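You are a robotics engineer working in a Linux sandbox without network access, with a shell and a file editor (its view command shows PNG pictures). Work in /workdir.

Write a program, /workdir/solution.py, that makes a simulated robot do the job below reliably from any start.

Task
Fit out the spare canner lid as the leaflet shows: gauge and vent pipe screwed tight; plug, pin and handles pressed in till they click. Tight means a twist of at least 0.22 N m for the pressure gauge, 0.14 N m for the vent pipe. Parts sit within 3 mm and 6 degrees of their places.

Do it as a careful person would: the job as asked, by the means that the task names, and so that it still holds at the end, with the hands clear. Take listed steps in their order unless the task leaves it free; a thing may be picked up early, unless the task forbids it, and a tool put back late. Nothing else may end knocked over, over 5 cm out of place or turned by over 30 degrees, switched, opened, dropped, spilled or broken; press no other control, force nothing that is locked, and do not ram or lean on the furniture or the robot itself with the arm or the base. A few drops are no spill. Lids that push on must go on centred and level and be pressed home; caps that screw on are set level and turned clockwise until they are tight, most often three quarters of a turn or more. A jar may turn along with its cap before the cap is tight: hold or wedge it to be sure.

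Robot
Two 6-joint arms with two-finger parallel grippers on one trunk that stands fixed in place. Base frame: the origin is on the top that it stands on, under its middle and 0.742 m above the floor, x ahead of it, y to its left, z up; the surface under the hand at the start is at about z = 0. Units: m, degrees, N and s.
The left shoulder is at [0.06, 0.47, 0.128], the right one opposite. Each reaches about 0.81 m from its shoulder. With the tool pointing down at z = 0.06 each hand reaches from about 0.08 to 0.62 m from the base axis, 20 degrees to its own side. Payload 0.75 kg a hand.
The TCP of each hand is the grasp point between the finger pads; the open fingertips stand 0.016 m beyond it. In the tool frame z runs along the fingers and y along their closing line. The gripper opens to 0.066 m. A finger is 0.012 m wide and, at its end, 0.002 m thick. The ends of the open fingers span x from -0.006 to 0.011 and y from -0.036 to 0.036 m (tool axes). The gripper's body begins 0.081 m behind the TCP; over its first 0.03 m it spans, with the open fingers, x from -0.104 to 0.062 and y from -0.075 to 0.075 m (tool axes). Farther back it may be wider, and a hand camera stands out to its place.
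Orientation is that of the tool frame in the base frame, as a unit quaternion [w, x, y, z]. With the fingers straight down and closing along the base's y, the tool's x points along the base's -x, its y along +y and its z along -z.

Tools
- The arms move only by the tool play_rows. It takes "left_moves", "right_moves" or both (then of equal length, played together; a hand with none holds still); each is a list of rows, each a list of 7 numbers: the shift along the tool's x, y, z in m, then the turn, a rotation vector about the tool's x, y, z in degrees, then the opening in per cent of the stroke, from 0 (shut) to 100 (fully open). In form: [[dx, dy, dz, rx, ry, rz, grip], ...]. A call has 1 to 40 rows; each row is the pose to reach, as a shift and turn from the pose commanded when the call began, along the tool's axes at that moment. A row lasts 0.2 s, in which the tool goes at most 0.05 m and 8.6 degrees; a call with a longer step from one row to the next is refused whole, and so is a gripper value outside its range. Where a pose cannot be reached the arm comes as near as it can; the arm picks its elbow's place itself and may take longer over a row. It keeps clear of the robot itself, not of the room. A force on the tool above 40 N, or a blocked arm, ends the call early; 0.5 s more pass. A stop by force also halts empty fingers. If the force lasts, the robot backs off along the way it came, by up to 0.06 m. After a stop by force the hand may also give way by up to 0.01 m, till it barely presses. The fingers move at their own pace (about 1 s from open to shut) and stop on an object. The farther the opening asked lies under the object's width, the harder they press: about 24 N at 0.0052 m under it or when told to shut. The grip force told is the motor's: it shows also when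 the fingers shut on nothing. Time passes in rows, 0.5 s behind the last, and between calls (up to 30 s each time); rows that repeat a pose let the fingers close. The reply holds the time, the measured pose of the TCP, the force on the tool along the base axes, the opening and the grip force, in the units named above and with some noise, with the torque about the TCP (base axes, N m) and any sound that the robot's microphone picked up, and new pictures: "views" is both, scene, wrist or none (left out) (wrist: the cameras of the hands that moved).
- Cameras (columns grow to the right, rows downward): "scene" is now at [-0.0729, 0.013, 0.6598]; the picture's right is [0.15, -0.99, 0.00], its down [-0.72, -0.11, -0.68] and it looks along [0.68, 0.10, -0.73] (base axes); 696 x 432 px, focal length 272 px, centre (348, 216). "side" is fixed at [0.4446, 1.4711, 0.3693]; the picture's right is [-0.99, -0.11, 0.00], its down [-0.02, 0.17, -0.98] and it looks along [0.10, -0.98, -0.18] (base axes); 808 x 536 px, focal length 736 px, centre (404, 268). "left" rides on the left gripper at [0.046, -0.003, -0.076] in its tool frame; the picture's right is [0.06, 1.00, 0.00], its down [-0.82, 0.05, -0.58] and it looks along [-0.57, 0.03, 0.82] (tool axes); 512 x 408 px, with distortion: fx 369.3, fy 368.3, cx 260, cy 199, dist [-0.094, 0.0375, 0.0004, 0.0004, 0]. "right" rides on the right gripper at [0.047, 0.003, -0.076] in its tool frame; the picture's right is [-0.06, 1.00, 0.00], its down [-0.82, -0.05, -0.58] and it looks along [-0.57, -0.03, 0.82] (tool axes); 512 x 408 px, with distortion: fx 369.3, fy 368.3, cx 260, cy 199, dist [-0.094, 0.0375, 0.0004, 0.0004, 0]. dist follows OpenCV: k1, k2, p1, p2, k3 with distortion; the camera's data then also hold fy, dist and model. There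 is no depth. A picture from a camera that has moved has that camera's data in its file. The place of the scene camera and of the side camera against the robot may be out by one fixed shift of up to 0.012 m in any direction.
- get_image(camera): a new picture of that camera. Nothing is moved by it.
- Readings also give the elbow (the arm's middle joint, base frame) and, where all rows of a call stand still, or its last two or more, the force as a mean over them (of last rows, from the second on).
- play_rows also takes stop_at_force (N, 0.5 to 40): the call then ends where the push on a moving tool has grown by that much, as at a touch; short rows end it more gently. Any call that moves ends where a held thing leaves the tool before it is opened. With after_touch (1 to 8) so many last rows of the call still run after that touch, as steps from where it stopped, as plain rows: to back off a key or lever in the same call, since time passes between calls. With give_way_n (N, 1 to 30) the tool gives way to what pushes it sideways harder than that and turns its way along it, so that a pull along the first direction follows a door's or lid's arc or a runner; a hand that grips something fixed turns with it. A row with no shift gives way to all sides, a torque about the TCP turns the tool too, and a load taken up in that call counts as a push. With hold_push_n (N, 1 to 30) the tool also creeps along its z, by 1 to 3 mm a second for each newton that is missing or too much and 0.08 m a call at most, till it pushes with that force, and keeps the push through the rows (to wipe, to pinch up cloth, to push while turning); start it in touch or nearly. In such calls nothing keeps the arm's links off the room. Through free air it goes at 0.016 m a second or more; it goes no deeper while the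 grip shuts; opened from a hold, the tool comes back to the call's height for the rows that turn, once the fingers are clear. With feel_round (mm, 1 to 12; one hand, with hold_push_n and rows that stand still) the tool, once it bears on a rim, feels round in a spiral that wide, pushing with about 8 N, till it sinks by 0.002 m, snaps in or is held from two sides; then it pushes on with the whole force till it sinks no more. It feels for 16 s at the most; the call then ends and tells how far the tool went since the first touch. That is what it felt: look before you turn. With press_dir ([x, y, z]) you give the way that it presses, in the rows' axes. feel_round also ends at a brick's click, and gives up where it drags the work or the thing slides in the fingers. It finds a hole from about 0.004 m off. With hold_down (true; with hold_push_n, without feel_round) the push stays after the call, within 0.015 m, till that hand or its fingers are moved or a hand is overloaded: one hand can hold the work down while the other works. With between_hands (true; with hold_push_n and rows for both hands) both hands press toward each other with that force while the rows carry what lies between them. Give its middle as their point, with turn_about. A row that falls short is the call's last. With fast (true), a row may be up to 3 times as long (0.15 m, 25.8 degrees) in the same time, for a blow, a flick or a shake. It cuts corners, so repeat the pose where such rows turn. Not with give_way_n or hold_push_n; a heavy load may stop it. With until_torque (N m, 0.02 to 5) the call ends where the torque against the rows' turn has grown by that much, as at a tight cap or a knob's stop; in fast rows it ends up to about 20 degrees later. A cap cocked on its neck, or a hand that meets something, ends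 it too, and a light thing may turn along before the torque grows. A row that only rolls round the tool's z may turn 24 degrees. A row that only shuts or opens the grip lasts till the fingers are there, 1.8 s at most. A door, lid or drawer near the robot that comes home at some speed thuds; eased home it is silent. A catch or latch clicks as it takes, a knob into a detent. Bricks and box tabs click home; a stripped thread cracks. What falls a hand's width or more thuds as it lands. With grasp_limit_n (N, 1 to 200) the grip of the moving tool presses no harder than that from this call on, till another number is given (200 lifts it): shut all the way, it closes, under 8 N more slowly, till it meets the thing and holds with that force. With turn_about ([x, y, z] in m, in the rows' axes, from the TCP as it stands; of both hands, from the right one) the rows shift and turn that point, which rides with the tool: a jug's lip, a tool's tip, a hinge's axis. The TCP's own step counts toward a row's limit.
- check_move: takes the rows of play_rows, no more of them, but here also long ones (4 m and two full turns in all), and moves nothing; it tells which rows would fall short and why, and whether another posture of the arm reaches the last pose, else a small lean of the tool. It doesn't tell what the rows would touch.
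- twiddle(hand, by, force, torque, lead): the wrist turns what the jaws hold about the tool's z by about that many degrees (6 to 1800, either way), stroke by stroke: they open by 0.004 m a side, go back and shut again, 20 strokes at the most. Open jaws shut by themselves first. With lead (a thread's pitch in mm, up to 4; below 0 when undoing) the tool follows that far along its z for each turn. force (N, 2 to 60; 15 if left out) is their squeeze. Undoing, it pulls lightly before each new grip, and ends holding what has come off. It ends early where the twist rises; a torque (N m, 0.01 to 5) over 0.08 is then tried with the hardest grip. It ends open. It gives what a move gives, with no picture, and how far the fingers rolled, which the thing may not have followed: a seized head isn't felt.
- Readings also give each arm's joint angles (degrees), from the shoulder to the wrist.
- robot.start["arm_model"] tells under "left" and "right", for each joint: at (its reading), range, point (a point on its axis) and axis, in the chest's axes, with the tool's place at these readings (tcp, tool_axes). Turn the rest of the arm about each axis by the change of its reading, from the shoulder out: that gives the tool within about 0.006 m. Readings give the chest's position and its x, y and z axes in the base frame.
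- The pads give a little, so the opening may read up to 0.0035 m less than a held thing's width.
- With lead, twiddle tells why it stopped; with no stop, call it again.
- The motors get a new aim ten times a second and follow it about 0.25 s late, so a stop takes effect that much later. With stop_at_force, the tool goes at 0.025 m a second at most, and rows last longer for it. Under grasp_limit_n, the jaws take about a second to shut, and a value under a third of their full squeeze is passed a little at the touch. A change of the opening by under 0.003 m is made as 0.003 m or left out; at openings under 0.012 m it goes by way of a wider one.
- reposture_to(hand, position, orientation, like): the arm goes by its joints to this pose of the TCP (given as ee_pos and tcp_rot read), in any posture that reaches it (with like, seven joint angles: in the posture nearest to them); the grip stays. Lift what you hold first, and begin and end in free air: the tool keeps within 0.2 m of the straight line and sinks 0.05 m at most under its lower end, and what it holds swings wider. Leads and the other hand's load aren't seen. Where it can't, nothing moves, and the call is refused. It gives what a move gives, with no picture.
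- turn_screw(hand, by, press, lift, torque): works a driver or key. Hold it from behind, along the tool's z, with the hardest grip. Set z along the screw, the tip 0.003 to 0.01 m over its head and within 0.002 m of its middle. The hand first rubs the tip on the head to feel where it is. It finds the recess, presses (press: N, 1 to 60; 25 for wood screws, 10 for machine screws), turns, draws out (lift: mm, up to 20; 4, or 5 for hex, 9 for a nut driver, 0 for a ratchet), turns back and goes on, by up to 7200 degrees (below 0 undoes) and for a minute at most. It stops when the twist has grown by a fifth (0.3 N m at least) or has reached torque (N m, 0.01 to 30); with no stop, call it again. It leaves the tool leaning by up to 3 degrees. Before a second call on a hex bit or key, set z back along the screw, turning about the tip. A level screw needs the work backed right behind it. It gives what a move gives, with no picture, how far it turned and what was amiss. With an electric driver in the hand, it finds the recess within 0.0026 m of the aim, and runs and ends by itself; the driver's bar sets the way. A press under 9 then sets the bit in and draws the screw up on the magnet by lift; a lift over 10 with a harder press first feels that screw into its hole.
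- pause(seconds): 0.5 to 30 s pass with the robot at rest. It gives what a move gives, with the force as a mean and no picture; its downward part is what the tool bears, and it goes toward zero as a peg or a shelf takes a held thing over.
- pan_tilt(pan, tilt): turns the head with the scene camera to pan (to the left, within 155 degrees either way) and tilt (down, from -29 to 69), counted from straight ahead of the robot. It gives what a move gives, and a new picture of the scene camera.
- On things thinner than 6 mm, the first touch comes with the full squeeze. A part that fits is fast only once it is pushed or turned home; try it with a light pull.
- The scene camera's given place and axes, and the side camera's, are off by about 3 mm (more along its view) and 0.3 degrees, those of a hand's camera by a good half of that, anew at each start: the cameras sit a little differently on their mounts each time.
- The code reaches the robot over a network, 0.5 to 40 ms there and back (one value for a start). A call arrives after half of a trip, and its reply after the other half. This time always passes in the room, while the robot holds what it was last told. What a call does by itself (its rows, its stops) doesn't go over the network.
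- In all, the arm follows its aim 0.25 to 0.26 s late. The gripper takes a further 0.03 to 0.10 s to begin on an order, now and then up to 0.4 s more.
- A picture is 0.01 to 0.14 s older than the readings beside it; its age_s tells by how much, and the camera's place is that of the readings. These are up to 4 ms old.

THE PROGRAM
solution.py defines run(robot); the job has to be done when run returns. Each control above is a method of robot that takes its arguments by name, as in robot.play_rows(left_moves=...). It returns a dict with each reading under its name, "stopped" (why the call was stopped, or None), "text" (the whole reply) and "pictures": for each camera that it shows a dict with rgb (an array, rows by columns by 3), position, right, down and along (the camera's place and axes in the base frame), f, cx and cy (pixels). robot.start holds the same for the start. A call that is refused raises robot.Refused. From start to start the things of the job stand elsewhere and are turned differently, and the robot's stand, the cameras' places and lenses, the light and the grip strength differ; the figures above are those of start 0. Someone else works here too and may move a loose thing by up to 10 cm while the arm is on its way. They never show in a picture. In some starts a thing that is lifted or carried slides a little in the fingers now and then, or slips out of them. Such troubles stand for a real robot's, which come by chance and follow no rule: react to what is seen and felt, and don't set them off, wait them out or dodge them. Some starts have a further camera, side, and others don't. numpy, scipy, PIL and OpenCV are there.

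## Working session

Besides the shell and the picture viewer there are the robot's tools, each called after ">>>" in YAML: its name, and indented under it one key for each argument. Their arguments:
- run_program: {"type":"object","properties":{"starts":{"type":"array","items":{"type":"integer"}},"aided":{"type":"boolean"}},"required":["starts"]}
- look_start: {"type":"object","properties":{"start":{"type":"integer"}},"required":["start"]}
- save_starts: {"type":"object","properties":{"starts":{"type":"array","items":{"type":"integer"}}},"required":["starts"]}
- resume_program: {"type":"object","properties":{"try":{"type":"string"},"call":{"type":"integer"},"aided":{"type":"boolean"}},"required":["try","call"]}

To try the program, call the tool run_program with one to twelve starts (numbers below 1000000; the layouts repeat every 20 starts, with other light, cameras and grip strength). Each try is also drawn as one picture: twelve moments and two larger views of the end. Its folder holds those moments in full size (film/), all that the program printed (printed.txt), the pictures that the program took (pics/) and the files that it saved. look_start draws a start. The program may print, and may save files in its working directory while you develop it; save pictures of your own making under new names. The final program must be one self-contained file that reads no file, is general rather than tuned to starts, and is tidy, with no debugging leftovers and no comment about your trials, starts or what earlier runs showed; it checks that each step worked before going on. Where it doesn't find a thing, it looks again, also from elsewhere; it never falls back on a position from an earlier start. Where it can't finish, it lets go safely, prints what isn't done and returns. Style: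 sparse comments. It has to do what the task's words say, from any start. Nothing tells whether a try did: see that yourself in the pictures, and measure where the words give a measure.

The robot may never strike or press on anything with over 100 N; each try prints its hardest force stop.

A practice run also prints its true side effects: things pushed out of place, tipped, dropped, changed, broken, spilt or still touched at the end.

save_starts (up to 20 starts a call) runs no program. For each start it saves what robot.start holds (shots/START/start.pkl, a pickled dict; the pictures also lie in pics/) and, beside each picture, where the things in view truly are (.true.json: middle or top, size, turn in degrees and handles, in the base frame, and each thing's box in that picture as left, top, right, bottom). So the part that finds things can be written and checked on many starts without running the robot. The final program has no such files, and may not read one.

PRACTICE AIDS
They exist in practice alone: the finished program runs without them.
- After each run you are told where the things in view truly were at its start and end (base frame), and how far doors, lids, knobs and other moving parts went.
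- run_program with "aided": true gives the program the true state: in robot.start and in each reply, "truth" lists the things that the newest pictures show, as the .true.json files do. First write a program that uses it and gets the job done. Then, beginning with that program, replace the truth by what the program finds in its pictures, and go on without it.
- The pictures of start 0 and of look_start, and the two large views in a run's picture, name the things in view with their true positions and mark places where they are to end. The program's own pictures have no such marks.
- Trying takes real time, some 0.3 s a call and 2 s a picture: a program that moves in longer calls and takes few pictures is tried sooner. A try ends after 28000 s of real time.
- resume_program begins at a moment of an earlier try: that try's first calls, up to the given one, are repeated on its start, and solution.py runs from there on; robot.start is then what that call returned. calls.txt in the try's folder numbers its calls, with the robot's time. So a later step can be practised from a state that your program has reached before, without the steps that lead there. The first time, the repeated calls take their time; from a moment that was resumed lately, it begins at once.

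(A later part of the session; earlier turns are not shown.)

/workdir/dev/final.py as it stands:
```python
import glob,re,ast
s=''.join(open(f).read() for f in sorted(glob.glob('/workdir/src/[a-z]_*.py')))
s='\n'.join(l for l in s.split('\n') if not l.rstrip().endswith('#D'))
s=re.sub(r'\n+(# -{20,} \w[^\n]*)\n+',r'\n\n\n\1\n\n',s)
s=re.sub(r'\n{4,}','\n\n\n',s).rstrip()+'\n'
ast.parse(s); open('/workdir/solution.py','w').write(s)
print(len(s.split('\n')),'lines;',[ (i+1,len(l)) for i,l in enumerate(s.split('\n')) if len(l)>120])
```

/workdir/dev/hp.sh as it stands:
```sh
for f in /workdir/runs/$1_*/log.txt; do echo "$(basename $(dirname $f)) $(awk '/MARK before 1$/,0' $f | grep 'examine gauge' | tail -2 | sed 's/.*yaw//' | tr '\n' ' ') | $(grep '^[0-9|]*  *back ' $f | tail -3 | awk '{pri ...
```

>>> run_program:
  starts: [171,151,159,157,149,169,172,145,142,143,144,156]
  aided: true

```text
start 171: the program ran to its end; ended at 568 s after 245 calls; force stops 0; side effects: none; picture: runs/074_start171/film.png
truly, at the start (base frame, m): gauge washer middle [0.445, -0.315, 0.022], turned -90.0 degrees; regulator weight middle [0.244, 0.402, 0.015], turned -179.0 degrees; weight ring middle [0.37, 0.23, 0.024], turned -90.0 degrees; weight ring middle [0.37, 0.315, 0.024], turned -90.0 degrees; pressure gauge middle [0.523, -0.137, 0.021], turned 63.0 degrees; vent pipe middle [0.482, 0.35, 0.026], turned 20.0 degrees; safety plug middle [0.411, -0.401, 0.01], turned -109.0 degrees; lock pin middle [0.467, -0.41, 0.007], turned -155.0 degrees; lid handle middle [0.255, 0.255, 0.023], turned -90.0 degrees; lid handle middle [0.2, -0.295, 0.023], turned -180.0 degrees; spare canner lid middle [0.345, -0.005, 0.042], turned -90.0 degrees; canner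 board middle [0.355, -0.005, 0.016], turned -90.0 degrees; canner leaflet middle [0.625, 0.215, 0.133], turned -90.0 degrees
truly, at the end (base frame, m): gauge washer middle [0.344, -0.007, 0.058], turned -81.0 degrees; regulator weight middle [0.244, 0.402, 0.015], turned -179.0 degrees; weight ring middle [0.37, 0.23, 0.024], turned -90.0 degrees; weight ring middle [0.37, 0.315, 0.024], turned -90.0 degrees; pressure gauge middle [0.344, -0.006, 0.099], turned -91.0 degrees; vent pipe middle [0.485, 0.345, 0.026], turned -51.0 degrees; safety plug middle [0.411, -0.401, 0.01], turned -109.0 degrees; lock pin middle [0.467, -0.41, 0.007], turned -155.0 degrees; lid handle middle [0.255, 0.255, 0.023], turned -90.0 degrees; lid handle middle [0.2, -0.295, 0.023], turned -180.0 degrees
The gauge is tight: the wrist reads 0.50 N m.
245|966|568 NOT DONE [2, 3, 4, 5, 6, 7, 8, 9]

start 151: the program ran to its end; ended at 628 s after 332 calls; force stops 0; side effects: none; picture: runs/074_start151/film.png
truly, at the start (base frame, m): gauge washer middle [0.445, -0.315, 0.022], turned -90.0 degrees; regulator weight middle [0.244, 0.402, 0.015], turned -179.0 degrees; weight ring middle [0.37, 0.23, 0.024], turned -90.0 degrees; weight ring middle [0.37, 0.315, 0.024], turned -90.0 degrees; pressure gauge middle [0.523, -0.137, 0.021], turned 63.0 degrees; vent pipe middle [0.482, 0.35, 0.026], turned 20.0 degrees; safety plug middle [0.411, -0.401, 0.01], turned -109.0 degrees; lock pin middle [0.467, -0.41, 0.007], turned -155.0 degrees; lid handle middle [0.255, 0.255, 0.023], turned -90.0 degrees; lid handle middle [0.2, -0.295, 0.023], turned -180.0 degrees; spare canner lid middle [0.345, -0.005, 0.042], turned -90.0 degrees; canner board middle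 [0.355, -0.005, 0.016], turned -90.0 degrees; canner leaflet middle [0.625, 0.215, 0.133], turned -90.0 degrees
truly, at the end (base frame, m): gauge washer middle [0.345, -0.005, 0.058], turned -100.0 degrees; regulator weight middle [0.244, 0.402, 0.015], turned -179.0 degrees; weight ring middle [0.37, 0.23, 0.024], turned -90.0 degrees; weight ring middle [0.37, 0.315, 0.024], turned -90.0 degrees; pressure gauge middle [0.345, -0.006, 0.099], turned -89.0 degrees; vent pipe middle [0.485, 0.345, 0.026], turned -51.0 degrees; safety plug middle [0.411, -0.401, 0.01], turned -109.0 degrees; lock pin middle [0.467, -0.41, 0.007], turned -155.0 degrees; lid handle middle [0.255, 0.255, 0.023], turned -90.0 degrees; lid handle middle [0.2, -0.295, 0.023], turned -180.0 degrees
The gauge is tight: the wrist reads 0.55 N m.
332|1110|628 NOT DONE [2, 3, 4, 5, 6, 7, 8, 9]

start 159: the program ran to its end; ended at 719 s after 359 calls; force stops 0; side effects: none; picture: runs/074_start159/film.png
truly, at the start (base frame, m): gauge washer middle [0.445, -0.315, 0.022], turned -90.0 degrees; regulator weight middle [0.44, 0.354, 0.037], turned -25.0 degrees; weight ring middle [0.37, 0.23, 0.024], turned -90.0 degrees; weight ring middle [0.37, 0.315, 0.024], turned -90.0 degrees; pressure gauge middle [0.555, -0.062, 0.011], turned 135.0 degrees; vent pipe middle [0.217, 0.317, 0.026], turned 67.0 degrees; safety plug middle [0.428, -0.396, 0.01], turned 105.0 degrees; lock pin middle [0.5, -0.261, 0.02], turned 101.0 degrees; lid handle middle [0.298, 0.304, 0.023], turned -169.0 degrees; lid handle middle [0.294, -0.306, 0.023], turned 148.0 degrees; spare canner lid middle [0.345, -0.005, 0.042], turned -90.0 degrees; canner board middle [0.355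, -0.005, 0.016], turned -90.0 degrees; canner leaflet middle [0.636, 0.231, 0.133], turned -90.0 degrees
truly, at the end (base frame, m): gauge washer middle [0.344, -0.006, 0.058], turned -43.0 degrees; regulator weight middle [0.44, 0.354, 0.037], turned -25.0 degrees; weight ring middle [0.37, 0.23, 0.024], turned -90.0 degrees; weight ring middle [0.37, 0.315, 0.024], turned -90.0 degrees; pressure gauge middle [0.344, -0.006, 0.099], turned -90.0 degrees; vent pipe middle [0.214, 0.318, 0.025], turned 158.0 degrees; safety plug middle [0.428, -0.396, 0.01], turned 105.0 degrees; lock pin middle [0.497, -0.261, 0.02], turned -172.0 degrees; lid handle middle [0.298, 0.304, 0.023], turned -169.0 degrees; lid handle middle [0.294, -0.306, 0.023], turned 148.0 degrees
The gauge needs another go: something is in the way.
113|619|306 TROUBLE gauge something is in the way
The gauge is tight: the wrist reads 0.68 N m.
359|1246|719 NOT DONE [2, 3, 4, 5, 6, 7, 8, 9]

start 157: the program ran to its end; ended at 570 s after 289 calls; force stops 0; side effects: none; picture: runs/074_start157/film.png
truly, at the start (base frame, m): gauge washer middle [0.445, -0.315, 0.022], turned -90.0 degrees; regulator weight middle [0.486, 0.333, 0.037], turned 64.0 degrees; weight ring middle [0.37, 0.23, 0.024], turned -90.0 degrees; weight ring middle [0.37, 0.315, 0.024], turned -90.0 degrees; pressure gauge middle [0.403, -0.23, 0.023], turned 59.0 degrees; vent pipe middle [0.24, 0.317, 0.026], turned -119.0 degrees; safety plug middle [0.507, -0.221, 0.022], turned 81.0 degrees; lock pin middle [0.348, -0.391, 0.013], turned -79.0 degrees; lid handle middle [0.4, 0.391, 0.011], turned -102.0 degrees; lid handle middle [0.308, -0.277, 0.023], turned -115.0 degrees; spare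 canner lid middle [0.345, -0.005, 0.042], turned -90.0 degrees; canner board middle [0.355, -0.005, 0.016], turned -90.0 degrees; canner leaflet middle [0.63, 0.183, 0.133], turned -89.0 degrees
truly, at the end (base frame, m): gauge washer middle [0.344, -0.006, 0.058], turned -53.0 degrees; regulator weight middle [0.486, 0.333, 0.037], turned 64.0 degrees; weight ring middle [0.37, 0.23, 0.024], turned -90.0 degrees; weight ring middle [0.37, 0.315, 0.024], turned -90.0 degrees; pressure gauge middle [0.345, -0.006, 0.099], turned -91.0 degrees; vent pipe middle [0.235, 0.317, 0.026], turned 179.0 degrees; safety plug middle [0.507, -0.221, 0.022], turned 81.0 degrees; lock pin middle [0.348, -0.391, 0.013], turned -79.0 degrees; lid handle middle [0.4, 0.391, 0.011], turned -102.0 degrees; lid handle middle [0.308, -0.277, 0.023], turned -115.0 degrees
The gauge is tight: the wrist reads 0.64 N m.
289|891|570 NOT DONE [2, 3, 4, 5, 6, 7, 8, 9]

start 149: the program ran to its end; ended at 644 s after 597 calls; force stops 0; side effects: none; picture: runs/074_start149/film.png
truly, at the start (base frame, m): gauge washer middle [0.345, -0.315, 0.022], turned -90.0 degrees; regulator weight middle [0.192, 0.376, 0.031], turned 173.0 degrees; weight ring middle [0.27, 0.23, 0.024], turned -90.0 degrees; weight ring middle [0.27, 0.315, 0.024], turned -90.0 degrees; pressure gauge middle [0.357, -0.361, 0.023], turned -118.0 degrees; vent pipe middle [0.328, 0.343, 0.026], turned -160.0 degrees; safety plug middle [0.254, -0.272, 0.022], turned -38.0 degrees; lock pin middle [0.399, -0.224, 0.02], turned 92.0 degrees; lid handle middle [0.178, 0.254, 0.023], turned 46.0 degrees; lid handle middle [0.1, -0.251, 0.023], turned 57.0 degrees; spare canner lid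 middle [0.245, -0.005, 0.042], turned -90.0 degrees; canner board middle [0.255, -0.005, 0.016], turned -90.0 degrees; canner leaflet middle [0.525, 0.215, 0.133], turned -90.0 degrees
truly, at the end (base frame, m): gauge washer middle [0.245, -0.004, 0.058], turned -135.0 degrees; regulator weight middle [0.192, 0.377, 0.031], turned 172.0 degrees; weight ring middle [0.27, 0.23, 0.024], turned -90.0 degrees; weight ring middle [0.27, 0.315, 0.024], turned -90.0 degrees; pressure gauge middle [0.245, -0.004, 0.099], turned -91.0 degrees; vent pipe middle [0.328, 0.343, 0.026], turned -160.0 degrees; safety plug middle [0.254, -0.272, 0.022], turned -38.0 degrees; lock pin middle [0.399, -0.224, 0.02], turned 92.0 degrees; lid handle middle [0.178, 0.254, 0.023], turned 46.0 degrees; lid handle middle [0.1, -0.251, 0.023], turned 57.0 degrees; canner leaflet middle [0.525, 0.215, 0.133], turned -90.0 degrees
The gauge is tight: the wrist reads 0.67 N m.
597|1174|644 NOT DONE [2, 3, 4, 5, 6, 7, 8, 9]

start 169: the program ran to its end; ended at 595 s after 578 calls; force stops 0; side effects: none; picture: runs/074_start169/film.png
truly, at the start (base frame, m): gauge washer middle [0.345, -0.315, 0.022], turned -90.0 degrees; regulator weight middle [0.192, 0.376, 0.031], turned 173.0 degrees; weight ring middle [0.27, 0.23, 0.024], turned -90.0 degrees; weight ring middle [0.27, 0.315, 0.024], turned -90.0 degrees; pressure gauge middle [0.357, -0.361, 0.023], turned -118.0 degrees; vent pipe middle [0.328, 0.343, 0.026], turned -160.0 degrees; safety plug middle [0.254, -0.272, 0.022], turned -38.0 degrees; lock pin middle [0.399, -0.224, 0.02], turned 92.0 degrees; lid handle middle [0.178, 0.254, 0.023], turned 46.0 degrees; lid handle middle [0.1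, -0.251, 0.023], turned 57.0 degrees; spare canner lid middle [0.245, -0.005, 0.042], turned -90.0 degrees; canner board middle [0.255, -0.005, 0.016], turned -90.0 degrees; canner leaflet middle [0.525, 0.215, 0.133], turned -90.0 degrees
truly, at the end (base frame, m): gauge washer middle [0.245, -0.006, 0.058], turned -130.0 degrees; regulator weight middle [0.192, 0.376, 0.031], turned 172.0 degrees; weight ring middle [0.27, 0.23, 0.024], turned -90.0 degrees; weight ring middle [0.27, 0.315, 0.024], turned -90.0 degrees; pressure gauge middle [0.245, -0.005, 0.099], turned -90.0 degrees; vent pipe middle [0.328, 0.343, 0.026], turned -160.0 degrees; safety plug middle [0.254, -0.272, 0.022], turned -38.0 degrees; lock pin middle [0.399, -0.224, 0.02], turned 92.0 degrees; lid handle middle [0.178, 0.254, 0.023], turned 46.0 degrees; lid handle middle [0.1, -0.251, 0.023], turned 57.0 degrees; canner leaflet middle [0.525, 0.215, 0.133], turned -90.0 degrees
The gauge is tight: the wrist reads 0.47 N m.
578|1043|595 NOT DONE [2, 3, 4, 5, 6, 7, 8, 9]

start 172: the program ran to its end; ended at 604 s after 296 calls; force stops 0; side effects: none; picture: runs/074_start172/film.png
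truly, at the start (base frame, m): gauge washer middle [0.445, -0.315, 0.022], turned -90.0 degrees; regulator weight middle [0.474, 0.35, 0.037], turned 17.0 degrees; weight ring middle [0.37, 0.23, 0.024], turned -90.0 degrees; weight ring middle [0.37, 0.315, 0.024], turned -90.0 degrees; pressure gauge middle [0.547, -0.154, 0.011], turned 33.0 degrees; vent pipe middle [0.281, 0.331, 0.026], turned -65.0 degrees; safety plug middle [0.545, -0.226, 0.01], turned 113.0 degrees; lock pin middle [0.493, -0.405, 0.007], turned -19.0 degrees; lid handle middle [0.185, 0.259, 0.021], turned -111.0 degrees; lid handle middle [0.265, -0.291, 0.023], turned 165.0 degrees; spare canner lid middle [0.345, -0.005, 0.042], turned -90.0 degrees; canner board middle [0.355, -0.005, 0.016], turned -90.0 degrees; canner leaflet middle [0.632, 0.255, 0.133], turned -90.0 degrees
truly, at the end (base frame, m): gauge washer middle [0.345, -0.005, 0.058], turned -61.0 degrees; regulator weight middle [0.474, 0.35, 0.037], turned 17.0 degrees; weight ring middle [0.37, 0.23, 0.024], turned -90.0 degrees; weight ring middle [0.37, 0.315, 0.024], turned -90.0 degrees; pressure gauge middle [0.345, -0.005, 0.099], turned -89.0 degrees; vent pipe middle [0.28, 0.329, 0.025], turned -126.0 degrees; safety plug middle [0.545, -0.226, 0.01], turned 113.0 degrees; lock pin middle [0.493, -0.405, 0.007], turned -19.0 degrees; lid handle middle [0.184, 0.259, 0.021], turned -111.0 degrees; lid handle middle [0.265, -0.291, 0.023], turned 165.0 degrees
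The gauge is tight: the wrist reads 0.47 N m.
296|1055|604 NOT DONE [2, 3, 4, 5, 6, 7, 8, 9]

start 145: the program ran to its end; ended at 722 s after 504 calls; force stops 0; side effects: none; picture: runs/074_start145/film.png
truly, at the start (base frame, m): gauge washer middle [0.395, -0.265, 0.022], turned -90.0 degrees; regulator weight middle [0.209, 0.392, 0.037], turned -71.0 degrees; weight ring middle [0.32, 0.28, 0.024], turned -90.0 degrees; weight ring middle [0.32, 0.365, 0.024], turned -90.0 degrees; pressure gauge middle [0.476, -0.158, 0.02], turned 121.0 degrees; vent pipe middle [0.435, 0.332, 0.026], turned 96.0 degrees; safety plug middle [0.326, -0.303, 0.022], turned -114.0 degrees; lock pin middle [0.305, -0.25, 0.02], turned 12.0 degrees; lid handle middle [0.21, 0.28, 0.023], turned -134.0 degrees; lid handle middle [0.19, -0.259, 0.023], turned 93.0 degrees; spare canner lid middle [0.295, 0.045, 0.042], turned -90.0 degrees; canner board middle [0.305, 0.045, 0.016], turned -90.0 degrees; canner leaflet middle [0.582, 0.227, 0.133], turned -90.0 degrees
truly, at the end (base frame, m): gauge washer middle [0.295, 0.044, 0.058], turned -25.0 degrees; regulator weight middle [0.209, 0.392, 0.037], turned -71.0 degrees; weight ring middle [0.32, 0.28, 0.024], turned -90.0 degrees; weight ring middle [0.32, 0.365, 0.024], turned -90.0 degrees; pressure gauge middle [0.295, 0.045, 0.099], turned -92.0 degrees; vent pipe middle [0.435, 0.332, 0.026], turned 96.0 degrees; safety plug middle [0.326, -0.303, 0.022], turned -114.0 degrees; lock pin middle [0.305, -0.25, 0.02], turned 12.0 degrees; lid handle middle [0.21, 0.28, 0.023], turned -134.0 degrees; lid handle middle [0.19, -0.259, 0.023], turned 93.0 degrees; canner leaflet middle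 [0.582, 0.227, 0.133], turned -90.0 degrees
The gauge is tight: the wrist reads 0.63 N m.
504|1254|722 NOT DONE [2, 3, 4, 5, 6, 7, 8, 9]

start 142: the program ran to its end; ended at 565 s after 231 calls; force stops 0; side effects: none; picture: runs/074_start142/film.png
truly, at the start (base frame, m): gauge washer middle [0.345, -0.315, 0.022], turned -90.0 degrees; regulator weight middle [0.353, 0.298, 0.037], turned 14.0 degrees; weight ring middle [0.27, 0.23, 0.024], turned -90.0 degrees; weight ring middle [0.27, 0.315, 0.024], turned -90.0 degrees; pressure gauge middle [0.414, -0.383, 0.019], turned 54.0 degrees; vent pipe middle [0.381, 0.375, 0.014], turned 158.0 degrees; safety plug middle [0.367, -0.207, 0.022], turned -97.0 degrees; lock pin middle [0.452, -0.235, 0.008], turned 104.0 degrees; lid handle middle [0.103, 0.273, 0.023], turned 131.0 degrees; lid handle middle [0.154, -0.339, 0.023], turned -117.0 degrees; spare canner lid middle [0.245, -0.005, 0.042], turned -90.0 degrees; canner leaflet middle [0.538, 0.199, 0.133], turned -90.0 degrees; canner board middle [0.255, -0.005, 0.016], turned -90.0 degrees
truly, at the end (base frame, m): gauge washer middle [0.245, -0.006, 0.058], turned -103.0 degrees; regulator weight middle [0.353, 0.298, 0.037], turned 14.0 degrees; weight ring middle [0.27, 0.23, 0.024], turned -90.0 degrees; weight ring middle [0.27, 0.315, 0.024], turned -90.0 degrees; pressure gauge middle [0.245, -0.005, 0.099], turned -89.0 degrees; vent pipe middle [0.381, 0.375, 0.014], turned 158.0 degrees; safety plug middle [0.367, -0.207, 0.022], turned -97.0 degrees; lock pin middle [0.452, -0.235, 0.008], turned 104.0 degrees; lid handle middle [0.103, 0.273, 0.023], turned 131.0 degrees; lid handle middle [0.154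, -0.339, 0.023], turned -117.0 degrees; canner leaflet middle [0.538, 0.199, 0.133], turned -90.0 degrees
The gauge is tight: the wrist reads 0.50 N m.
231|916|565 NOT DONE [2, 3, 4, 5, 6, 7, 8, 9]

start 143: the program ran to its end; ended at 575 s after 482 calls; force stops 0; side effects: none; picture: runs/074_start143/film.png
truly, at the start (base frame, m): gauge washer middle [0.345, -0.315, 0.022], turned -90.0 degrees; regulator weight middle [0.39, 0.323, 0.037], turned -77.0 degrees; weight ring middle [0.27, 0.23, 0.024], turned -90.0 degrees; weight ring middle [0.27, 0.315, 0.024], turned -90.0 degrees; pressure gauge middle [0.401, -0.339, 0.023], turned -61.0 degrees; vent pipe middle [0.355, 0.23, 0.032], turned -90.0 degrees; safety plug middle [0.372, -0.273, 0.022], turned 1.0 degrees; lock pin middle [0.225, -0.399, 0.008], turned -107.0 degrees; lid handle middle [0.097, 0.23, 0.023], turned 99.0 degrees; lid handle middle [0.125, -0.268, 0.023], turned -64.0 degrees; spare canner lid middle [0.245, -0.005, 0.042], turned -90.0 degrees; canner board middle [0.255, -0.005, 0.016], turned -90.0 degrees; canner leaflet middle [0.525, 0.215, 0.133], turned -90.0 degrees
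truly, at the end (base frame, m): gauge washer middle [0.245, -0.006, 0.058], turned -11.0 degrees; regulator weight middle [0.39, 0.323, 0.037], turned -77.0 degrees; weight ring middle [0.27, 0.23, 0.024], turned -90.0 degrees; weight ring middle [0.27, 0.315, 0.024], turned -90.0 degrees; pressure gauge middle [0.245, -0.005, 0.099], turned -90.0 degrees; vent pipe middle [0.355, 0.23, 0.032], turned -90.0 degrees; safety plug middle [0.372, -0.273, 0.022], turned 1.0 degrees; lock pin middle [0.225, -0.399, 0.008], turned -107.0 degrees; lid handle middle [0.097, 0.23, 0.023], turned 99.0 degrees; lid handle middle [0.125, -0.268, 0.023], turned -64.0 degrees; canner leaflet middle [0.525, 0.215, 0.133], turned -90.0 degrees
The gauge is tight: the wrist reads 0.43 N m.
482|1041|575 NOT DONE [2, 3, 4, 5, 6, 7, 8, 9]

start 144: the program ran to its end; ended at 489 s after 234 calls; force stops 0; side effects: none; picture: runs/074_start144/film.png
truly, at the start (base frame, m): gauge washer middle [0.395, -0.315, 0.022], turned -90.0 degrees; regulator weight middle [0.432, 0.265, 0.037], turned -94.0 degrees; weight ring middle [0.32, 0.23, 0.024], turned -90.0 degrees; weight ring middle [0.32, 0.315, 0.024], turned -90.0 degrees; pressure gauge middle [0.484, -0.172, 0.019], turned -128.0 degrees; vent pipe middle [0.107, 0.123, 0.01], turned -37.0 degrees; safety plug middle [0.442, -0.314, 0.022], turned -146.0 degrees; lock pin middle [0.321, -0.286, 0.02], turned 61.0 degrees; lid handle middle [0.18, 0.281, 0.023], turned 71.0 degrees; lid handle middle [0.185, -0.336, 0.023], turned -40.0 degrees; spare canner lid middle [0.295, -0.005, 0.042], turned -90.0 degrees; canner board middle [0.305, -0.005, 0.016], turned -90.0 degrees; canner leaflet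 middle [0.575, 0.215, 0.133], turned -90.0 degrees
truly, at the end (base frame, m): gauge washer middle [0.295, -0.005, 0.058], turned -65.0 degrees; regulator weight middle [0.432, 0.265, 0.037], turned -94.0 degrees; weight ring middle [0.32, 0.23, 0.024], turned -90.0 degrees; weight ring middle [0.32, 0.315, 0.024], turned -90.0 degrees; pressure gauge middle [0.295, -0.005, 0.099], turned -91.0 degrees; vent pipe middle [0.107, 0.123, 0.01], turned -37.0 degrees; safety plug middle [0.442, -0.314, 0.022], turned -146.0 degrees; lock pin middle [0.323, -0.287, 0.02], turned -14.0 degrees; lid handle middle [0.18, 0.281, 0.023], turned 71.0 degrees; lid handle middle [0.185, -0.336, 0.023], turned -40.0 degrees; canner leaflet middle [0.575, 0.215, 0.133], turned -90.0 degrees
The gauge is tight: the wrist reads 0.65 N m.
234|831|489 NOT DONE [2, 3, 4, 5, 6, 7, 8, 9]

start 156: the program ran to its end; ended at 496 s after 416 calls; force stops 0; side effects: none; picture: runs/074_start156/film.png
truly, at the start (base frame, m): gauge washer middle [0.345, -0.315, 0.022], turned -90.0 degrees; regulator weight middle [0.369, 0.261, 0.037], turned 148.0 degrees; weight ring middle [0.27, 0.23, 0.024], turned -90.0 degrees; weight ring middle [0.27, 0.315, 0.024], turned -90.0 degrees; pressure gauge middle [0.374, -0.375, 0.02], turned -64.0 degrees; vent pipe middle [0.382, 0.392, 0.014], turned -41.0 degrees; safety plug middle [0.355, -0.231, 0.022], turned 111.0 degrees; lock pin middle [0.319, -0.418, 0.008], turned -11.0 degrees; lid handle middle [0.083, 0.259, 0.02], turned -159.0 degrees; lid handle middle [0.218, -0.282, 0.023], turned -155.0 degrees; spare canner lid middle [0.245, -0.005, 0.042], turned -90.0 degrees; canner board middle [0.255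, -0.005, 0.016], turned -90.0 degrees; canner leaflet middle [0.531, 0.185, 0.133], turned -92.0 degrees
truly, at the end (base frame, m): gauge washer middle [0.246, -0.005, 0.058], turned -37.0 degrees; regulator weight middle [0.369, 0.261, 0.037], turned 148.0 degrees; weight ring middle [0.27, 0.23, 0.024], turned -90.0 degrees; weight ring middle [0.27, 0.315, 0.024], turned -90.0 degrees; pressure gauge middle [0.245, -0.005, 0.099], turned -90.0 degrees; vent pipe middle [0.382, 0.392, 0.014], turned -41.0 degrees; safety plug middle [0.355, -0.231, 0.022], turned 111.0 degrees; lock pin middle [0.319, -0.418, 0.008], turned -11.0 degrees; lid handle middle [0.083, 0.259, 0.02], turned -159.0 degrees; lid handle middle [0.218, -0.282, 0.023], turned -155.0 degrees; canner leaflet middle [0.531, 0.185, 0.133], turned -92.0 degrees
The gauge is tight: the wrist reads 0.53 N m.
416|917|496 NOT DONE [2, 3, 4, 5, 6, 7, 8, 9]
```

```bash
cd /workdir; bash dev/hp.sh 074; python3 dev/final.py; cp solution.py /tmp/solution_075.py; rm -rf /tmp/src_075; cp -r src /tmp/src_075; diff /tmp/solution_056.py solution.py
```

```text
074_start142  -81.0  -89.0  | 0:-.11 -0:-.20 -1:-.39 | (-0.19 -0.90 121.30) (3.20 3.10 9.90) 6  | 192.18 (-0.29 -0.62 120.09) 1090.06 | to 0
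074_start143  -84.0  -90.0  | -2:-.11 -3:-.07 -3:-.33 | (0.48 -0.87 118.18) (-0.80 1.30 10.60) 6  | 192.97 (0.47 0.53 117.45) 1089.85 | to 0
074_start144  -84.0  -91.0  | -2:-.13 -3:-.10 -4:-.25 | (0.40 -2.63 120.48) (-1.60 -1.40 10.20) 6  | 204.71 (0.50 2.35 119.28) 1091.60 | to 0
074_start145  -84.0  -92.0  | -2:-.13 -3:-.16 -3:-.42 | (0.14 -0.22 120.35) (-0.10 -2.40 14.80) 10  | 149.10 (-0.36 0.59 119.82) 1092.16 | felt 0
074_start149  -84.0  -91.0  | -14:-.13 -15:-.16 -16:-.11 | (0.14 0.81 122.60) (0.40 -1.80 11.60) 10  | 214.02 (0.12 -0.06 121.45) 1102.92 | to 0
074_start151  -84.0  -89.0  | -14:-.06 -15:-.09 -16:-.07 | (-0.35 -0.94 120.11) (-2.90 -2.00 6.80) 14  | 219.93 (0.05 -0.53 118.96) 1102.47 | to 0
074_start156  -84.0  -90.0  | -3:-.12 -4:-.18 -4:-.48 | (0.48 -0.02 119.39) (-0.20 -0.40 11.90) 6  | 199.09 (0.68 0.07 118.18) 1090.46 | to 0
074_start157  -84.0  -91.0  | -1:-.13 -2:-.10 -3:-.22 | (-0.06 -1.18 119.46) (2.50 6.40 10.90) 14  | 208.32 (0.12 0.26 117.85) 1091.20 | to 0
074_start159  -84.0  -90.0  | -14:-.05 -15:-.07 -16:-.07 | (-0.74 -1.88 120.74) (5.20 7.90 9.70) 10  | 222.24 (-0.35 0.61 119.44) 1104.06 | to 1
074_start169  -84.0  -90.0  | -2:-.13 -2:-.12 -3:-.33 | (0.17 -0.66 121.85) (0.50 0.90 15.60) 6  | 202.29 (0.39 0.15 120.86) 1090.40 | to 0
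074_start171  -85.0  -91.0  | -2:-.11 -4:-.14 -4:-.27 | (-0.04 0.62 122.84) (1.60 3.30 11.60) 6  | 206.12 (-0.32 -1.91 121.66) 1089.60 | felt 0
074_start172  -84.0  -89.0  | -14:-.06 -15:-.11 -16:-.08 | (-0.25 -0.12 123.25) (3.70 4.50 14.20) 14  | 219.74 (-0.44 -0.82 122.36) 1100.63 | to 0
1850 lines; []
1256c1256,1258
<         arm.bear(6, np.zeros(3))
---
>         for force in (6, 10, 14):
>             if arm.bear(force, np.zeros(3)) or arm.force[2] > 8:
>                 break
```

>>> run_program:
  starts: [160,161,162,163,164,165]
  aided: false

```text
start 160: the program ran to its end; ended at 1603 s after 853 calls; force stops 0; side effects: none; picture: runs/075_start160/film.png
truly, at the start (base frame, m): gauge washer middle [0.445, -0.315, 0.022], turned -90.0 degrees; regulator weight middle [0.483, 0.219, 0.037], turned 171.0 degrees; weight ring middle [0.37, 0.23, 0.024], turned -90.0 degrees; weight ring middle [0.37, 0.315, 0.024], turned -90.0 degrees; pressure gauge middle [0.514, -0.273, 0.023], turned -19.0 degrees; vent pipe middle [0.196, 0.298, 0.026], turned -145.0 degrees; safety plug middle [0.543, -0.19, 0.01], turned -31.0 degrees; lock pin middle [0.438, -0.403, 0.007], turned -169.0 degrees; lid handle middle [0.298, 0.24, 0.023], turned -31.0 degrees; lid handle middle [0.226, -0.272, 0.023], turned 142.0 degrees; spare canner lid middle [0.345, -0.005, 0.042], turned -90.0 degrees; canner board middle [0.355, -0.005, 0.016], turned -90.0 degrees; canner leaflet middle [0.632, 0.2, 0.133], turned -91.0 degrees
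truly, at the end (base frame, m): gauge washer middle [0.345, -0.006, 0.058], turned -81.0 degrees; regulator weight middle [0.346, 0.066, 0.098], turned 159.0 degrees; weight ring middle [0.346, 0.065, 0.081], turned -130.0 degrees; weight ring middle [0.347, 0.066, 0.088], turned -141.0 degrees; pressure gauge middle [0.345, -0.005, 0.099], turned -88.0 degrees; vent pipe middle [0.345, 0.067, 0.075], turned 39.0 degrees; safety plug middle [0.345, -0.077, 0.064], turned -3.0 degrees; lock pin middle [0.273, -0.005, 0.067], turned 5.0 degrees; lid handle middle [0.346, 0.155, 0.039], turned 91.0 degrees; lid handle middle [0.345, -0.165, 0.039], turned 91.0 degrees
The gauge is tight: the wrist reads 0.55 N m.
The vent pipe is tight: the wrist reads 0.33 N m.
The lid is fitted out.

start 161: the program ran to its end; ended at 1716 s after 1249 calls; force stops 0; side effects: none; picture: runs/075_start161/film.png
truly, at the start (base frame, m): gauge washer middle [0.345, -0.315, 0.022], turned -90.0 degrees; regulator weight middle [0.303, 0.379, 0.025], turned 18.0 degrees; weight ring middle [0.27, 0.23, 0.024], turned -90.0 degrees; weight ring middle [0.27, 0.315, 0.024], turned -90.0 degrees; pressure gauge middle [0.428, -0.237, 0.02], turned 81.0 degrees; safety plug middle [0.277, -0.356, 0.022], turned 57.0 degrees; lock pin middle [0.441, -0.128, 0.008], turned 53.0 degrees; lid handle middle [0.181, 0.266, 0.023], turned -131.0 degrees; lid handle middle [0.109, -0.342, 0.023], turned -130.0 degrees; spare canner lid middle [0.245, -0.005, 0.042], turned -90.0 degrees; canner board middle [0.255, -0.005, 0.016], turned -90.0 degrees; canner leaflet middle [0.536, 0.225, 0.133], turned -89.0 degrees
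truly, at the end (base frame, m): gauge washer middle [0.245, -0.006, 0.058], turned -72.0 degrees; regulator weight middle [0.245, 0.067, 0.098], turned 11.0 degrees; weight ring middle [0.244, 0.067, 0.081], turned -156.0 degrees; weight ring middle [0.244, 0.067, 0.088], turned -175.0 degrees; pressure gauge middle [0.245, -0.005, 0.099], turned -90.0 degrees; vent pipe middle [0.245, 0.067, 0.075], turned -24.0 degrees; safety plug middle [0.245, -0.077, 0.064], turned 84.0 degrees; lock pin middle [0.173, -0.005, 0.067], turned -118.0 degrees; lid handle middle [0.245, 0.155, 0.039], turned -90.0 degrees; lid handle middle [0.244, -0.165, 0.039], turned 90.0 degrees; canner leaflet middle [0.536, 0.225, 0.133], turned -89.0 degrees
The gauge is tight: the wrist reads 0.67 N m.
The vent pipe is tight: the wrist reads 0.44 N m.
The lid is fitted out.

start 162: the program ran to its end; ended at 2593 s after 1250 calls; force stops 1, the hardest at 40 N; side effects: none; picture: runs/075_start162/film.png
truly, at the start (base frame, m): gauge washer middle [0.345, -0.315, 0.022], turned -90.0 degrees; regulator weight middle [0.353, 0.298, 0.037], turned 14.0 degrees; weight ring middle [0.27, 0.23, 0.024], turned -90.0 degrees; weight ring middle [0.27, 0.315, 0.024], turned -90.0 degrees; pressure gauge middle [0.414, -0.383, 0.019], turned 54.0 degrees; vent pipe middle [0.381, 0.375, 0.014], turned 158.0 degrees; safety plug middle [0.367, -0.207, 0.022], turned -97.0 degrees; lock pin middle [0.452, -0.235, 0.008], turned 104.0 degrees; lid handle middle [0.103, 0.273, 0.023], turned 131.0 degrees; lid handle middle [0.154, -0.339, 0.023], turned -117.0 degrees; spare canner lid middle [0.245, -0.005, 0.042], turned -90.0 degrees; canner board middle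 [0.255, -0.005, 0.016], turned -90.0 degrees; canner leaflet middle [0.538, 0.199, 0.133], turned -90.0 degrees
truly, at the end (base frame, m): gauge washer middle [0.243, -0.006, 0.058], turned -31.0 degrees; regulator weight middle [0.243, 0.066, 0.098], turned 31.0 degrees; weight ring middle [0.255, 0.23, 0.04], turned -91.0 degrees; weight ring middle [0.242, 0.066, 0.081], turned -147.0 degrees; pressure gauge middle [0.243, -0.006, 0.099], turned -88.0 degrees; vent pipe middle [0.242, 0.066, 0.075], turned -109.0 degrees; safety plug middle [0.367, -0.207, 0.022], turned -97.0 degrees; lock pin middle [0.452, -0.235, 0.008], turned 104.0 degrees; lid handle middle [0.103, 0.273, 0.023], turned 131.0 degrees; lid handle middle [0.154, -0.339, 0.023], turned -117.0 degrees; canner leaflet middle [0.538, 0.199, 0.133], turned -90.0 degrees
The gauge is tight: the wrist reads 0.58 N m.
The vent pipe needs another go: no way to grasp it.
The vent pipe needs another go: stopped in row 2 (left hand): the force on the tool passed its limit at 40 N (the readings are from after the stop); the commanded pose is now the measured one.
The vent pipe is tight: the wrist reads 0.36 N m.
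The weight needs another go: stopped in row 12 (left hand): the held thing left the tool; the commanded pose is now the measured one.
The ring needs another go: no way to grasp it.
Stopped: cannot find the ring
Not done: ring, plug, pin, handle, handle

start 163: the program ran to its end; ended at 1703 s after 1243 calls; force stops 0; side effects: none; picture: runs/075_start163/film.png
truly, at the start (base frame, m): gauge washer middle [0.345, -0.315, 0.022], turned -90.0 degrees; regulator weight middle [0.39, 0.323, 0.037], turned -77.0 degrees; weight ring middle [0.27, 0.23, 0.024], turned -90.0 degrees; weight ring middle [0.27, 0.315, 0.024], turned -90.0 degrees; pressure gauge middle [0.401, -0.339, 0.023], turned -61.0 degrees; vent pipe middle [0.355, 0.23, 0.032], turned -90.0 degrees; safety plug middle [0.372, -0.273, 0.022], turned 1.0 degrees; lock pin middle [0.225, -0.399, 0.008], turned -107.0 degrees; lid handle middle [0.097, 0.23, 0.023], turned 99.0 degrees; lid handle middle [0.125, -0.268, 0.023], turned -64.0 degrees; spare canner lid middle [0.245, -0.005, 0.042], turned -90.0 degrees; canner board middle [0.255, -0.005, 0.016], turned -90.0 degrees; canner leaflet middle [0.525, 0.215, 0.133], turned -90.0 degrees
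truly, at the end (base frame, m): gauge washer middle [0.246, -0.005, 0.058], turned -14.0 degrees; regulator weight middle [0.245, 0.067, 0.098], turned -83.0 degrees; weight ring middle [0.245, 0.066, 0.081], turned -144.0 degrees; weight ring middle [0.246, 0.067, 0.088], turned -132.0 degrees; pressure gauge middle [0.245, -0.005, 0.099], turned -90.0 degrees; vent pipe middle [0.245, 0.067, 0.075], turned -135.0 degrees; safety plug middle [0.245, -0.077, 0.064], turned 33.0 degrees; lock pin middle [0.173, -0.005, 0.067], turned 150.0 degrees; lid handle middle [0.245, 0.155, 0.039], turned -90.0 degrees; lid handle middle [0.245, -0.165, 0.039], turned -89.0 degrees; canner leaflet middle [0.525, 0.215, 0.133], turned -90.0 degrees
The gauge is tight: the wrist reads 0.57 N m.
The vent pipe is tight: the wrist reads 0.35 N m.
The lid is fitted out.

start 164: the program ran to its end; ended at 1603 s after 848 calls; force stops 0; side effects: none; picture: runs/075_start164/film.png
truly, at the start (base frame, m): gauge washer middle [0.395, -0.315, 0.022], turned -90.0 degrees; regulator weight middle [0.432, 0.265, 0.037], turned -94.0 degrees; weight ring middle [0.32, 0.23, 0.024], turned -90.0 degrees; weight ring middle [0.32, 0.315, 0.024], turned -90.0 degrees; pressure gauge middle [0.484, -0.172, 0.019], turned -128.0 degrees; vent pipe middle [0.107, 0.123, 0.01], turned -37.0 degrees; safety plug middle [0.442, -0.314, 0.022], turned -146.0 degrees; lock pin middle [0.321, -0.286, 0.02], turned 61.0 degrees; lid handle middle [0.18, 0.281, 0.023], turned 71.0 degrees; lid handle middle [0.185, -0.336, 0.023], turned -40.0 degrees; spare canner lid middle [0.295, -0.005, 0.042], turned -90.0 degrees; canner board middle [0.305, -0.005, 0.016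], turned -90.0 degrees; canner leaflet middle [0.575, 0.215, 0.133], turned -90.0 degrees
truly, at the end (base frame, m): gauge washer middle [0.295, -0.005, 0.058], turned -67.0 degrees; regulator weight middle [0.295, 0.067, 0.098], turned -98.0 degrees; weight ring middle [0.295, 0.067, 0.081], turned -139.0 degrees; weight ring middle [0.296, 0.066, 0.088], turned -166.0 degrees; pressure gauge middle [0.295, -0.005, 0.099], turned -93.0 degrees; vent pipe middle [0.295, 0.067, 0.075], turned 136.0 degrees; safety plug middle [0.295, -0.077, 0.064], turned -101.0 degrees; lock pin middle [0.223, -0.005, 0.067], turned 170.0 degrees; lid handle middle [0.295, 0.155, 0.039], turned 90.0 degrees; lid handle middle [0.295, -0.165, 0.039], turned -91.0 degrees; canner leaflet middle [0.575, 0.215, 0.133], turned -90.0 degrees
The gauge is tight: the wrist reads 0.67 N m.
The vent pipe is tight: the wrist reads 0.41 N m.
The lid is fitted out.

start 165: the program ran to its end; ended at 1975 s after 1385 calls; force stops 0; side effects: none; picture: runs/075_start165/film.png
truly, at the start (base frame, m): gauge washer middle [0.395, -0.265, 0.022], turned -90.0 degrees; regulator weight middle [0.209, 0.392, 0.037], turned -71.0 degrees; weight ring middle [0.32, 0.28, 0.024], turned -90.0 degrees; weight ring middle [0.32, 0.365, 0.024], turned -90.0 degrees; pressure gauge middle [0.476, -0.158, 0.02], turned 121.0 degrees; vent pipe middle [0.435, 0.332, 0.026], turned 96.0 degrees; safety plug middle [0.326, -0.303, 0.022], turned -114.0 degrees; lock pin middle [0.305, -0.25, 0.02], turned 12.0 degrees; lid handle middle [0.21, 0.28, 0.023], turned -134.0 degrees; lid handle middle [0.19, -0.259, 0.023], turned 93.0 degrees; spare canner lid middle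 [0.295, 0.045, 0.042], turned -90.0 degrees; canner board middle [0.305, 0.045, 0.016], turned -90.0 degrees; canner leaflet middle [0.582, 0.227, 0.133], turned -90.0 degrees
truly, at the end (base frame, m): gauge washer middle [0.296, 0.045, 0.058], turned 51.0 degrees; regulator weight middle [0.294, 0.118, 0.098], turned -96.0 degrees; weight ring middle [0.293, 0.118, 0.081], turned -128.0 degrees; weight ring middle [0.294, 0.118, 0.088], turned -139.0 degrees; pressure gauge middle [0.295, 0.046, 0.099], turned -88.0 degrees; vent pipe middle [0.295, 0.118, 0.075], turned -17.0 degrees; safety plug middle [0.296, -0.026, 0.064], turned -99.0 degrees; lock pin middle [0.223, 0.045, 0.067], turned 118.0 degrees; lid handle middle [0.294, 0.206, 0.039], turned -90.0 degrees; lid handle middle [0.296, -0.114, 0.039], turned 90.0 degrees; canner leaflet middle [0.582, 0.227, 0.133], turned -90.0 degrees
The gauge is tight: the wrist reads 0.61 N m.
The vent pipe is tight: the wrist reads 0.33 N m.
The lid is fitted out.
```

View /workdir/runs/075_start162/film.png

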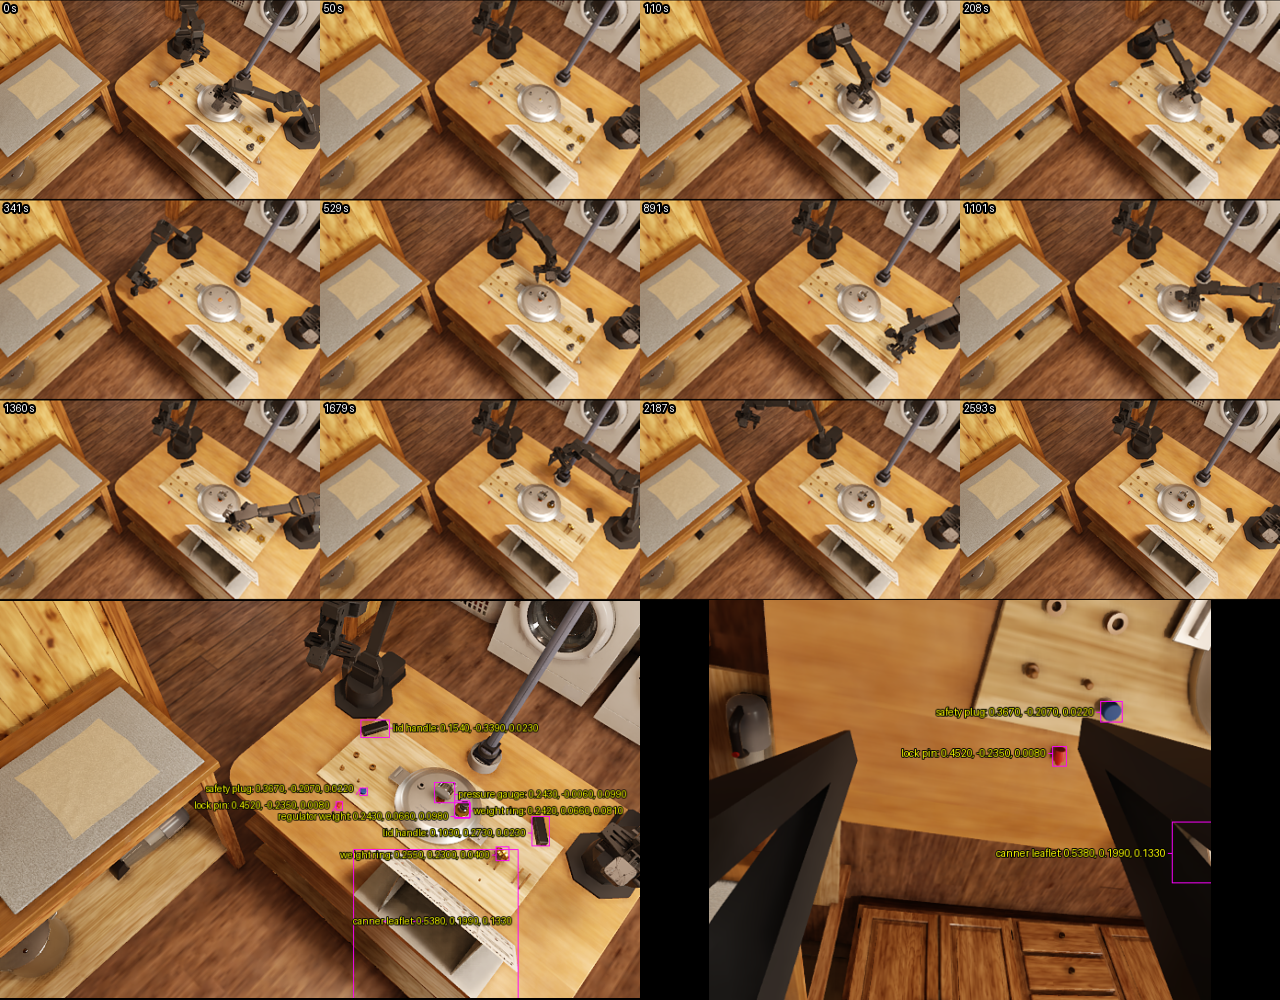

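```bash
cd /workdir; ls runs/075_start162/pics | wc -l; ls runs/075_start162/pics | grep png | tr '\n' ' '; echo; grep -n "def examine" -A52 src/f_job.py
```

```text
500
000_left.png 000_right.png 000_scene.png 000_side.png 006_left.png 009_left.png 011_left.png 015_left.png 018_left.png 020_left.png 025_right.png 029_right.png 031_right.png 035_right.png 038_right.png 040_right.png 046_right.png 049_right.png 051_right.png 055_right.png 058_right.png 060_right.png 064_right.png 066_right.png 069_right.png 071_right.png 074_right.png 078_right.png 086_right.png 089_right.png 1027_left.png 1029_left.png 1031_left.png 1033_left.png 1035_left.png 1037_left.png 1041_left.png 1043_left.png 1046_left.png 1048_left.png 104_right.png 1050_left.png 1052_left.png 1054_left.png 1056_left.png 1058_left.png 1060_left.png 1062_left.png 1064_left.png 1066_left.png 1068_left.png 1070_left.png 1074_left.png 1077_left.png 107_right.png 1080_left.png 1082_left.png 1084_left.png 1086_left.png 1088_left.png 1090_left.png 1092_left.png 1095_left.png 1097_left.png 1099_left.png 1102_right.png 1104_right.png 1107_right.png 1110_right.png 1112_right.png 1115_right.png 1118_right.png 111_right.png 1120_right.png 1124_right.png 1126_right.png 1128_right.png 1131_right.png 1133_right.png 1136_right.png 1139_right.png 113_right.png 1142_right.png 1146_left.png 1150_left.png 1152_left.png 1154_left.png 1156_left.png 1159_left.png 115_right.png 1161_left.png 1163_left.png 1165_left.png 1167_left.png 1169_left.png 1171_left.png 1174_left.png 1176_left.png 1178_left.png 1180_left.png 1183_left.png 1185_left.png 1188_right.png 118_right.png 1190_right.png 1193_right.png 1195_right.png 1197_right.png 1199_right.png 1201_right.png 1203_right.png 1206_right.png 1211_right.png 1214_right.png 1216_right.png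 1218_right.png 1220_right.png 1222_right.png 1224_right.png 1226_right.png 1228_right.png 1230_right.png 1232_right.png 1234_right.png 1236_right.png 1238_right.png 1240_right.png 1242_right.png 1244_right.png 1246_right.png 1250_right.png 1252_right.png 1254_right.png 1256_right.png 1258_right.png 1260_right.png 1262_right.png 1264_right.png 1266_right.png 1270_left.png 1273_left.png 1275_left.png 1277_left.png 1279_left.png 1282_left.png 1286_left.png 1288_left.png 1291_left.png 1293_left.png 1296_left.png 1298_left.png 1300_left.png 1302_left.png 1304_left.png 1306_left.png 1308_left.png 1310_left.png 1312_left.png 1314_left.png 1316_left.png 1319_left.png 448_right.png 464_right.png 467_right.png 482_right.png 484_right.png 487_right.png 571_right.png 573_right.png 576_right.png 579_left.png 581_left.png 583_left.png 586_left.png 590_left.png 592_left.png 595_left.png 597_left.png 599_left.png 649_left.png 651_left.png 653_left.png 655_left.png 657_left.png 660_left.png 663_left.png 666_left.png 669_left.png 672_left.png 674_left.png 676_left.png 679_left.png 687_left.png 690_left.png 692_left.png 694_left.png 696_left.png 698_left.png 700_left.png 704_left.png 707_left.png 709_left.png 711_left.png 714_left.png 716_left.png 718_left.png 721_left.png 728_left.png 730_left.png 749_left.png 751_left.png 753_left.png 756_left.png 765_left.png 767_left.png 785_left.png 787_left.png 789_left.png 873_left.png 875_left.png 878_left.png 880_left.png 882_left.png 884_left.png 888_left.png 896_left.png 901_left.png 903_left.png 905_left.png 907_left.png 909_left.png 911_left.png 915_left.png 918_left.png 920_left.png 922_left.png 924_left.png 926_left.png 931_left.png 942_left.png 944_left.png 967_left.png 969_left.png 971_left.png 973_left.png 976_left.png 978_left.png 982_left.png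 989_left.png 991_left.png 
314:    def examine(self, part, spot, least=0.42):
315-        """Look at a spot closely from three sides; tells whether the part is there."""
316-        if abs(spot[1]) > 0.19:
317-            part.side = 'left' if spot[1] > 0 else 'right'
318-        views = self.look_round(self.use(part.side), spot, part.kind.radius)
319-        if len(views) < 2:
320-            return False
321-        fits = []
322-        if part.placed:
323-            if not self.track_lid(views):
324-                self.find_lid(self.arms[part.side])
325-            fits.append(self.recognise(part, views, spot, [part.T, self.on_seat(part)]))
326-        if not fits or fits[0].quality < 0.55:
327-            fits.append(self.recognise(part, views, spot))
328-        fit = max(fits, key=lambda fit: fit.quality)
329-        note('fit', T=fit.T, kind=part.kind.name, n=len(views))  #D
330-        say('examine', part.kind.name, len(views), np.array([f.quality for f in fits]), apply(fit.T, part.kind.middle) * 1e3, truth_of(self.arms[part.side], part, fit.T))  #D
331-        if fit.quality < least:
332-            part.T, part.placed = None, False
333-            return False
334-        part.T, part.views = fit.T, views
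335-        if part.kind is GAUGE and dial_side(fit.T, views) > 0:
336-            part.T = fit.T @ spin(Z, 180)
337-        for other in self.parts:
338-            loose = other is not part and other.T is not None and not other.done
339-            if loose and norm(other.middle() - spot) < 0.04 + other.kind.radius:
340-                fit = self.recognise(other, views, other.middle())
341-                other.T = fit.T if fit.quality > 0.4 else None
342-        return True
343-
344-    def find(self, part):
345-        """Find a part exactly: where it was last seen, else by looking over the table again."""
346-        own, far = part.side, self.other(self.arms[part.side]).side
347-        part.leads = ([] if part.T is None else [part.middle()]) + part.leads[1:]
348-        for side, more in ((None, 0), (own, 0.05), (own, 0.05), (far, 0.05), (own, 0.15), (far, 0.15), (own, 0.1)):
349-            if side:
350-                self.survey(side, part, more)
351-            while part.leads:
352-                part.duds.append(part.leads.pop(0))
353-                if self.examine(part, part.duds[-1], 0.42 if part.placed or more > 0.05 else 0.5):
354-                    part.leads, part.duds = [], []
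355-                    return
356-        raise Lost('cannot find the ' + part.kind.name)
357-
358-    def seated(self, part, drop=None):
359-        off, drop = inv(self.seat(part)) @ part.T, part.kind.drop if drop is None else drop
360-        say('off', off, angle(off[:3, 2], Z)) if part.placed else 0  #D
361-        mm, degrees = (2.5, 5) if part.kind is WEIGHT else (3.8, 8)
362-        return (norm(off[:2, 3]) < mm * MM and -4 * MM < off[2, 3] < drop + 3.2 * MM
363-                and angle(off[:3, 2], Z) < degrees and (part.kind is not HANDLE or abs(off[1, 0]) < 0.12))
364-
365-    # handling
366-
```

```bash
cd /workdir && cat > /tmp/mont.py <<'E'
import sys,cv2,numpy as np,glob
run,out,cols=sys.argv[1],sys.argv[2],int(sys.argv[3])
ims=[]
for n in sys.argv[4:]:
    f=glob.glob(f'/workdir/runs/{run}/pics/{n}_*.png')[0]
    im=cv2.resize(cv2.imread(f),(400,319)); cv2.putText(im,n,(5,20),0,0.7,(0,255,0),2); ims.append(im)
while len(ims)%cols: ims.append(ims[0]*0)
cv2.imwrite(out,np.vstack([np.hstack(ims[i:i+cols]) for i in range(0,len(ims),cols)]))
E
python3 /tmp/mont.py 075_start162 /tmp/m1.png 4 880 884 888 896 901 903 905 907 909 911 915 918 920 922 924 926; python3 /tmp/mont.py 075_start162 /tmp/m2.png 4 931 942 944 967 969 971 973 976 978 982 989 991 1027 1029 1031 1033
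```

```text
(no output)
```

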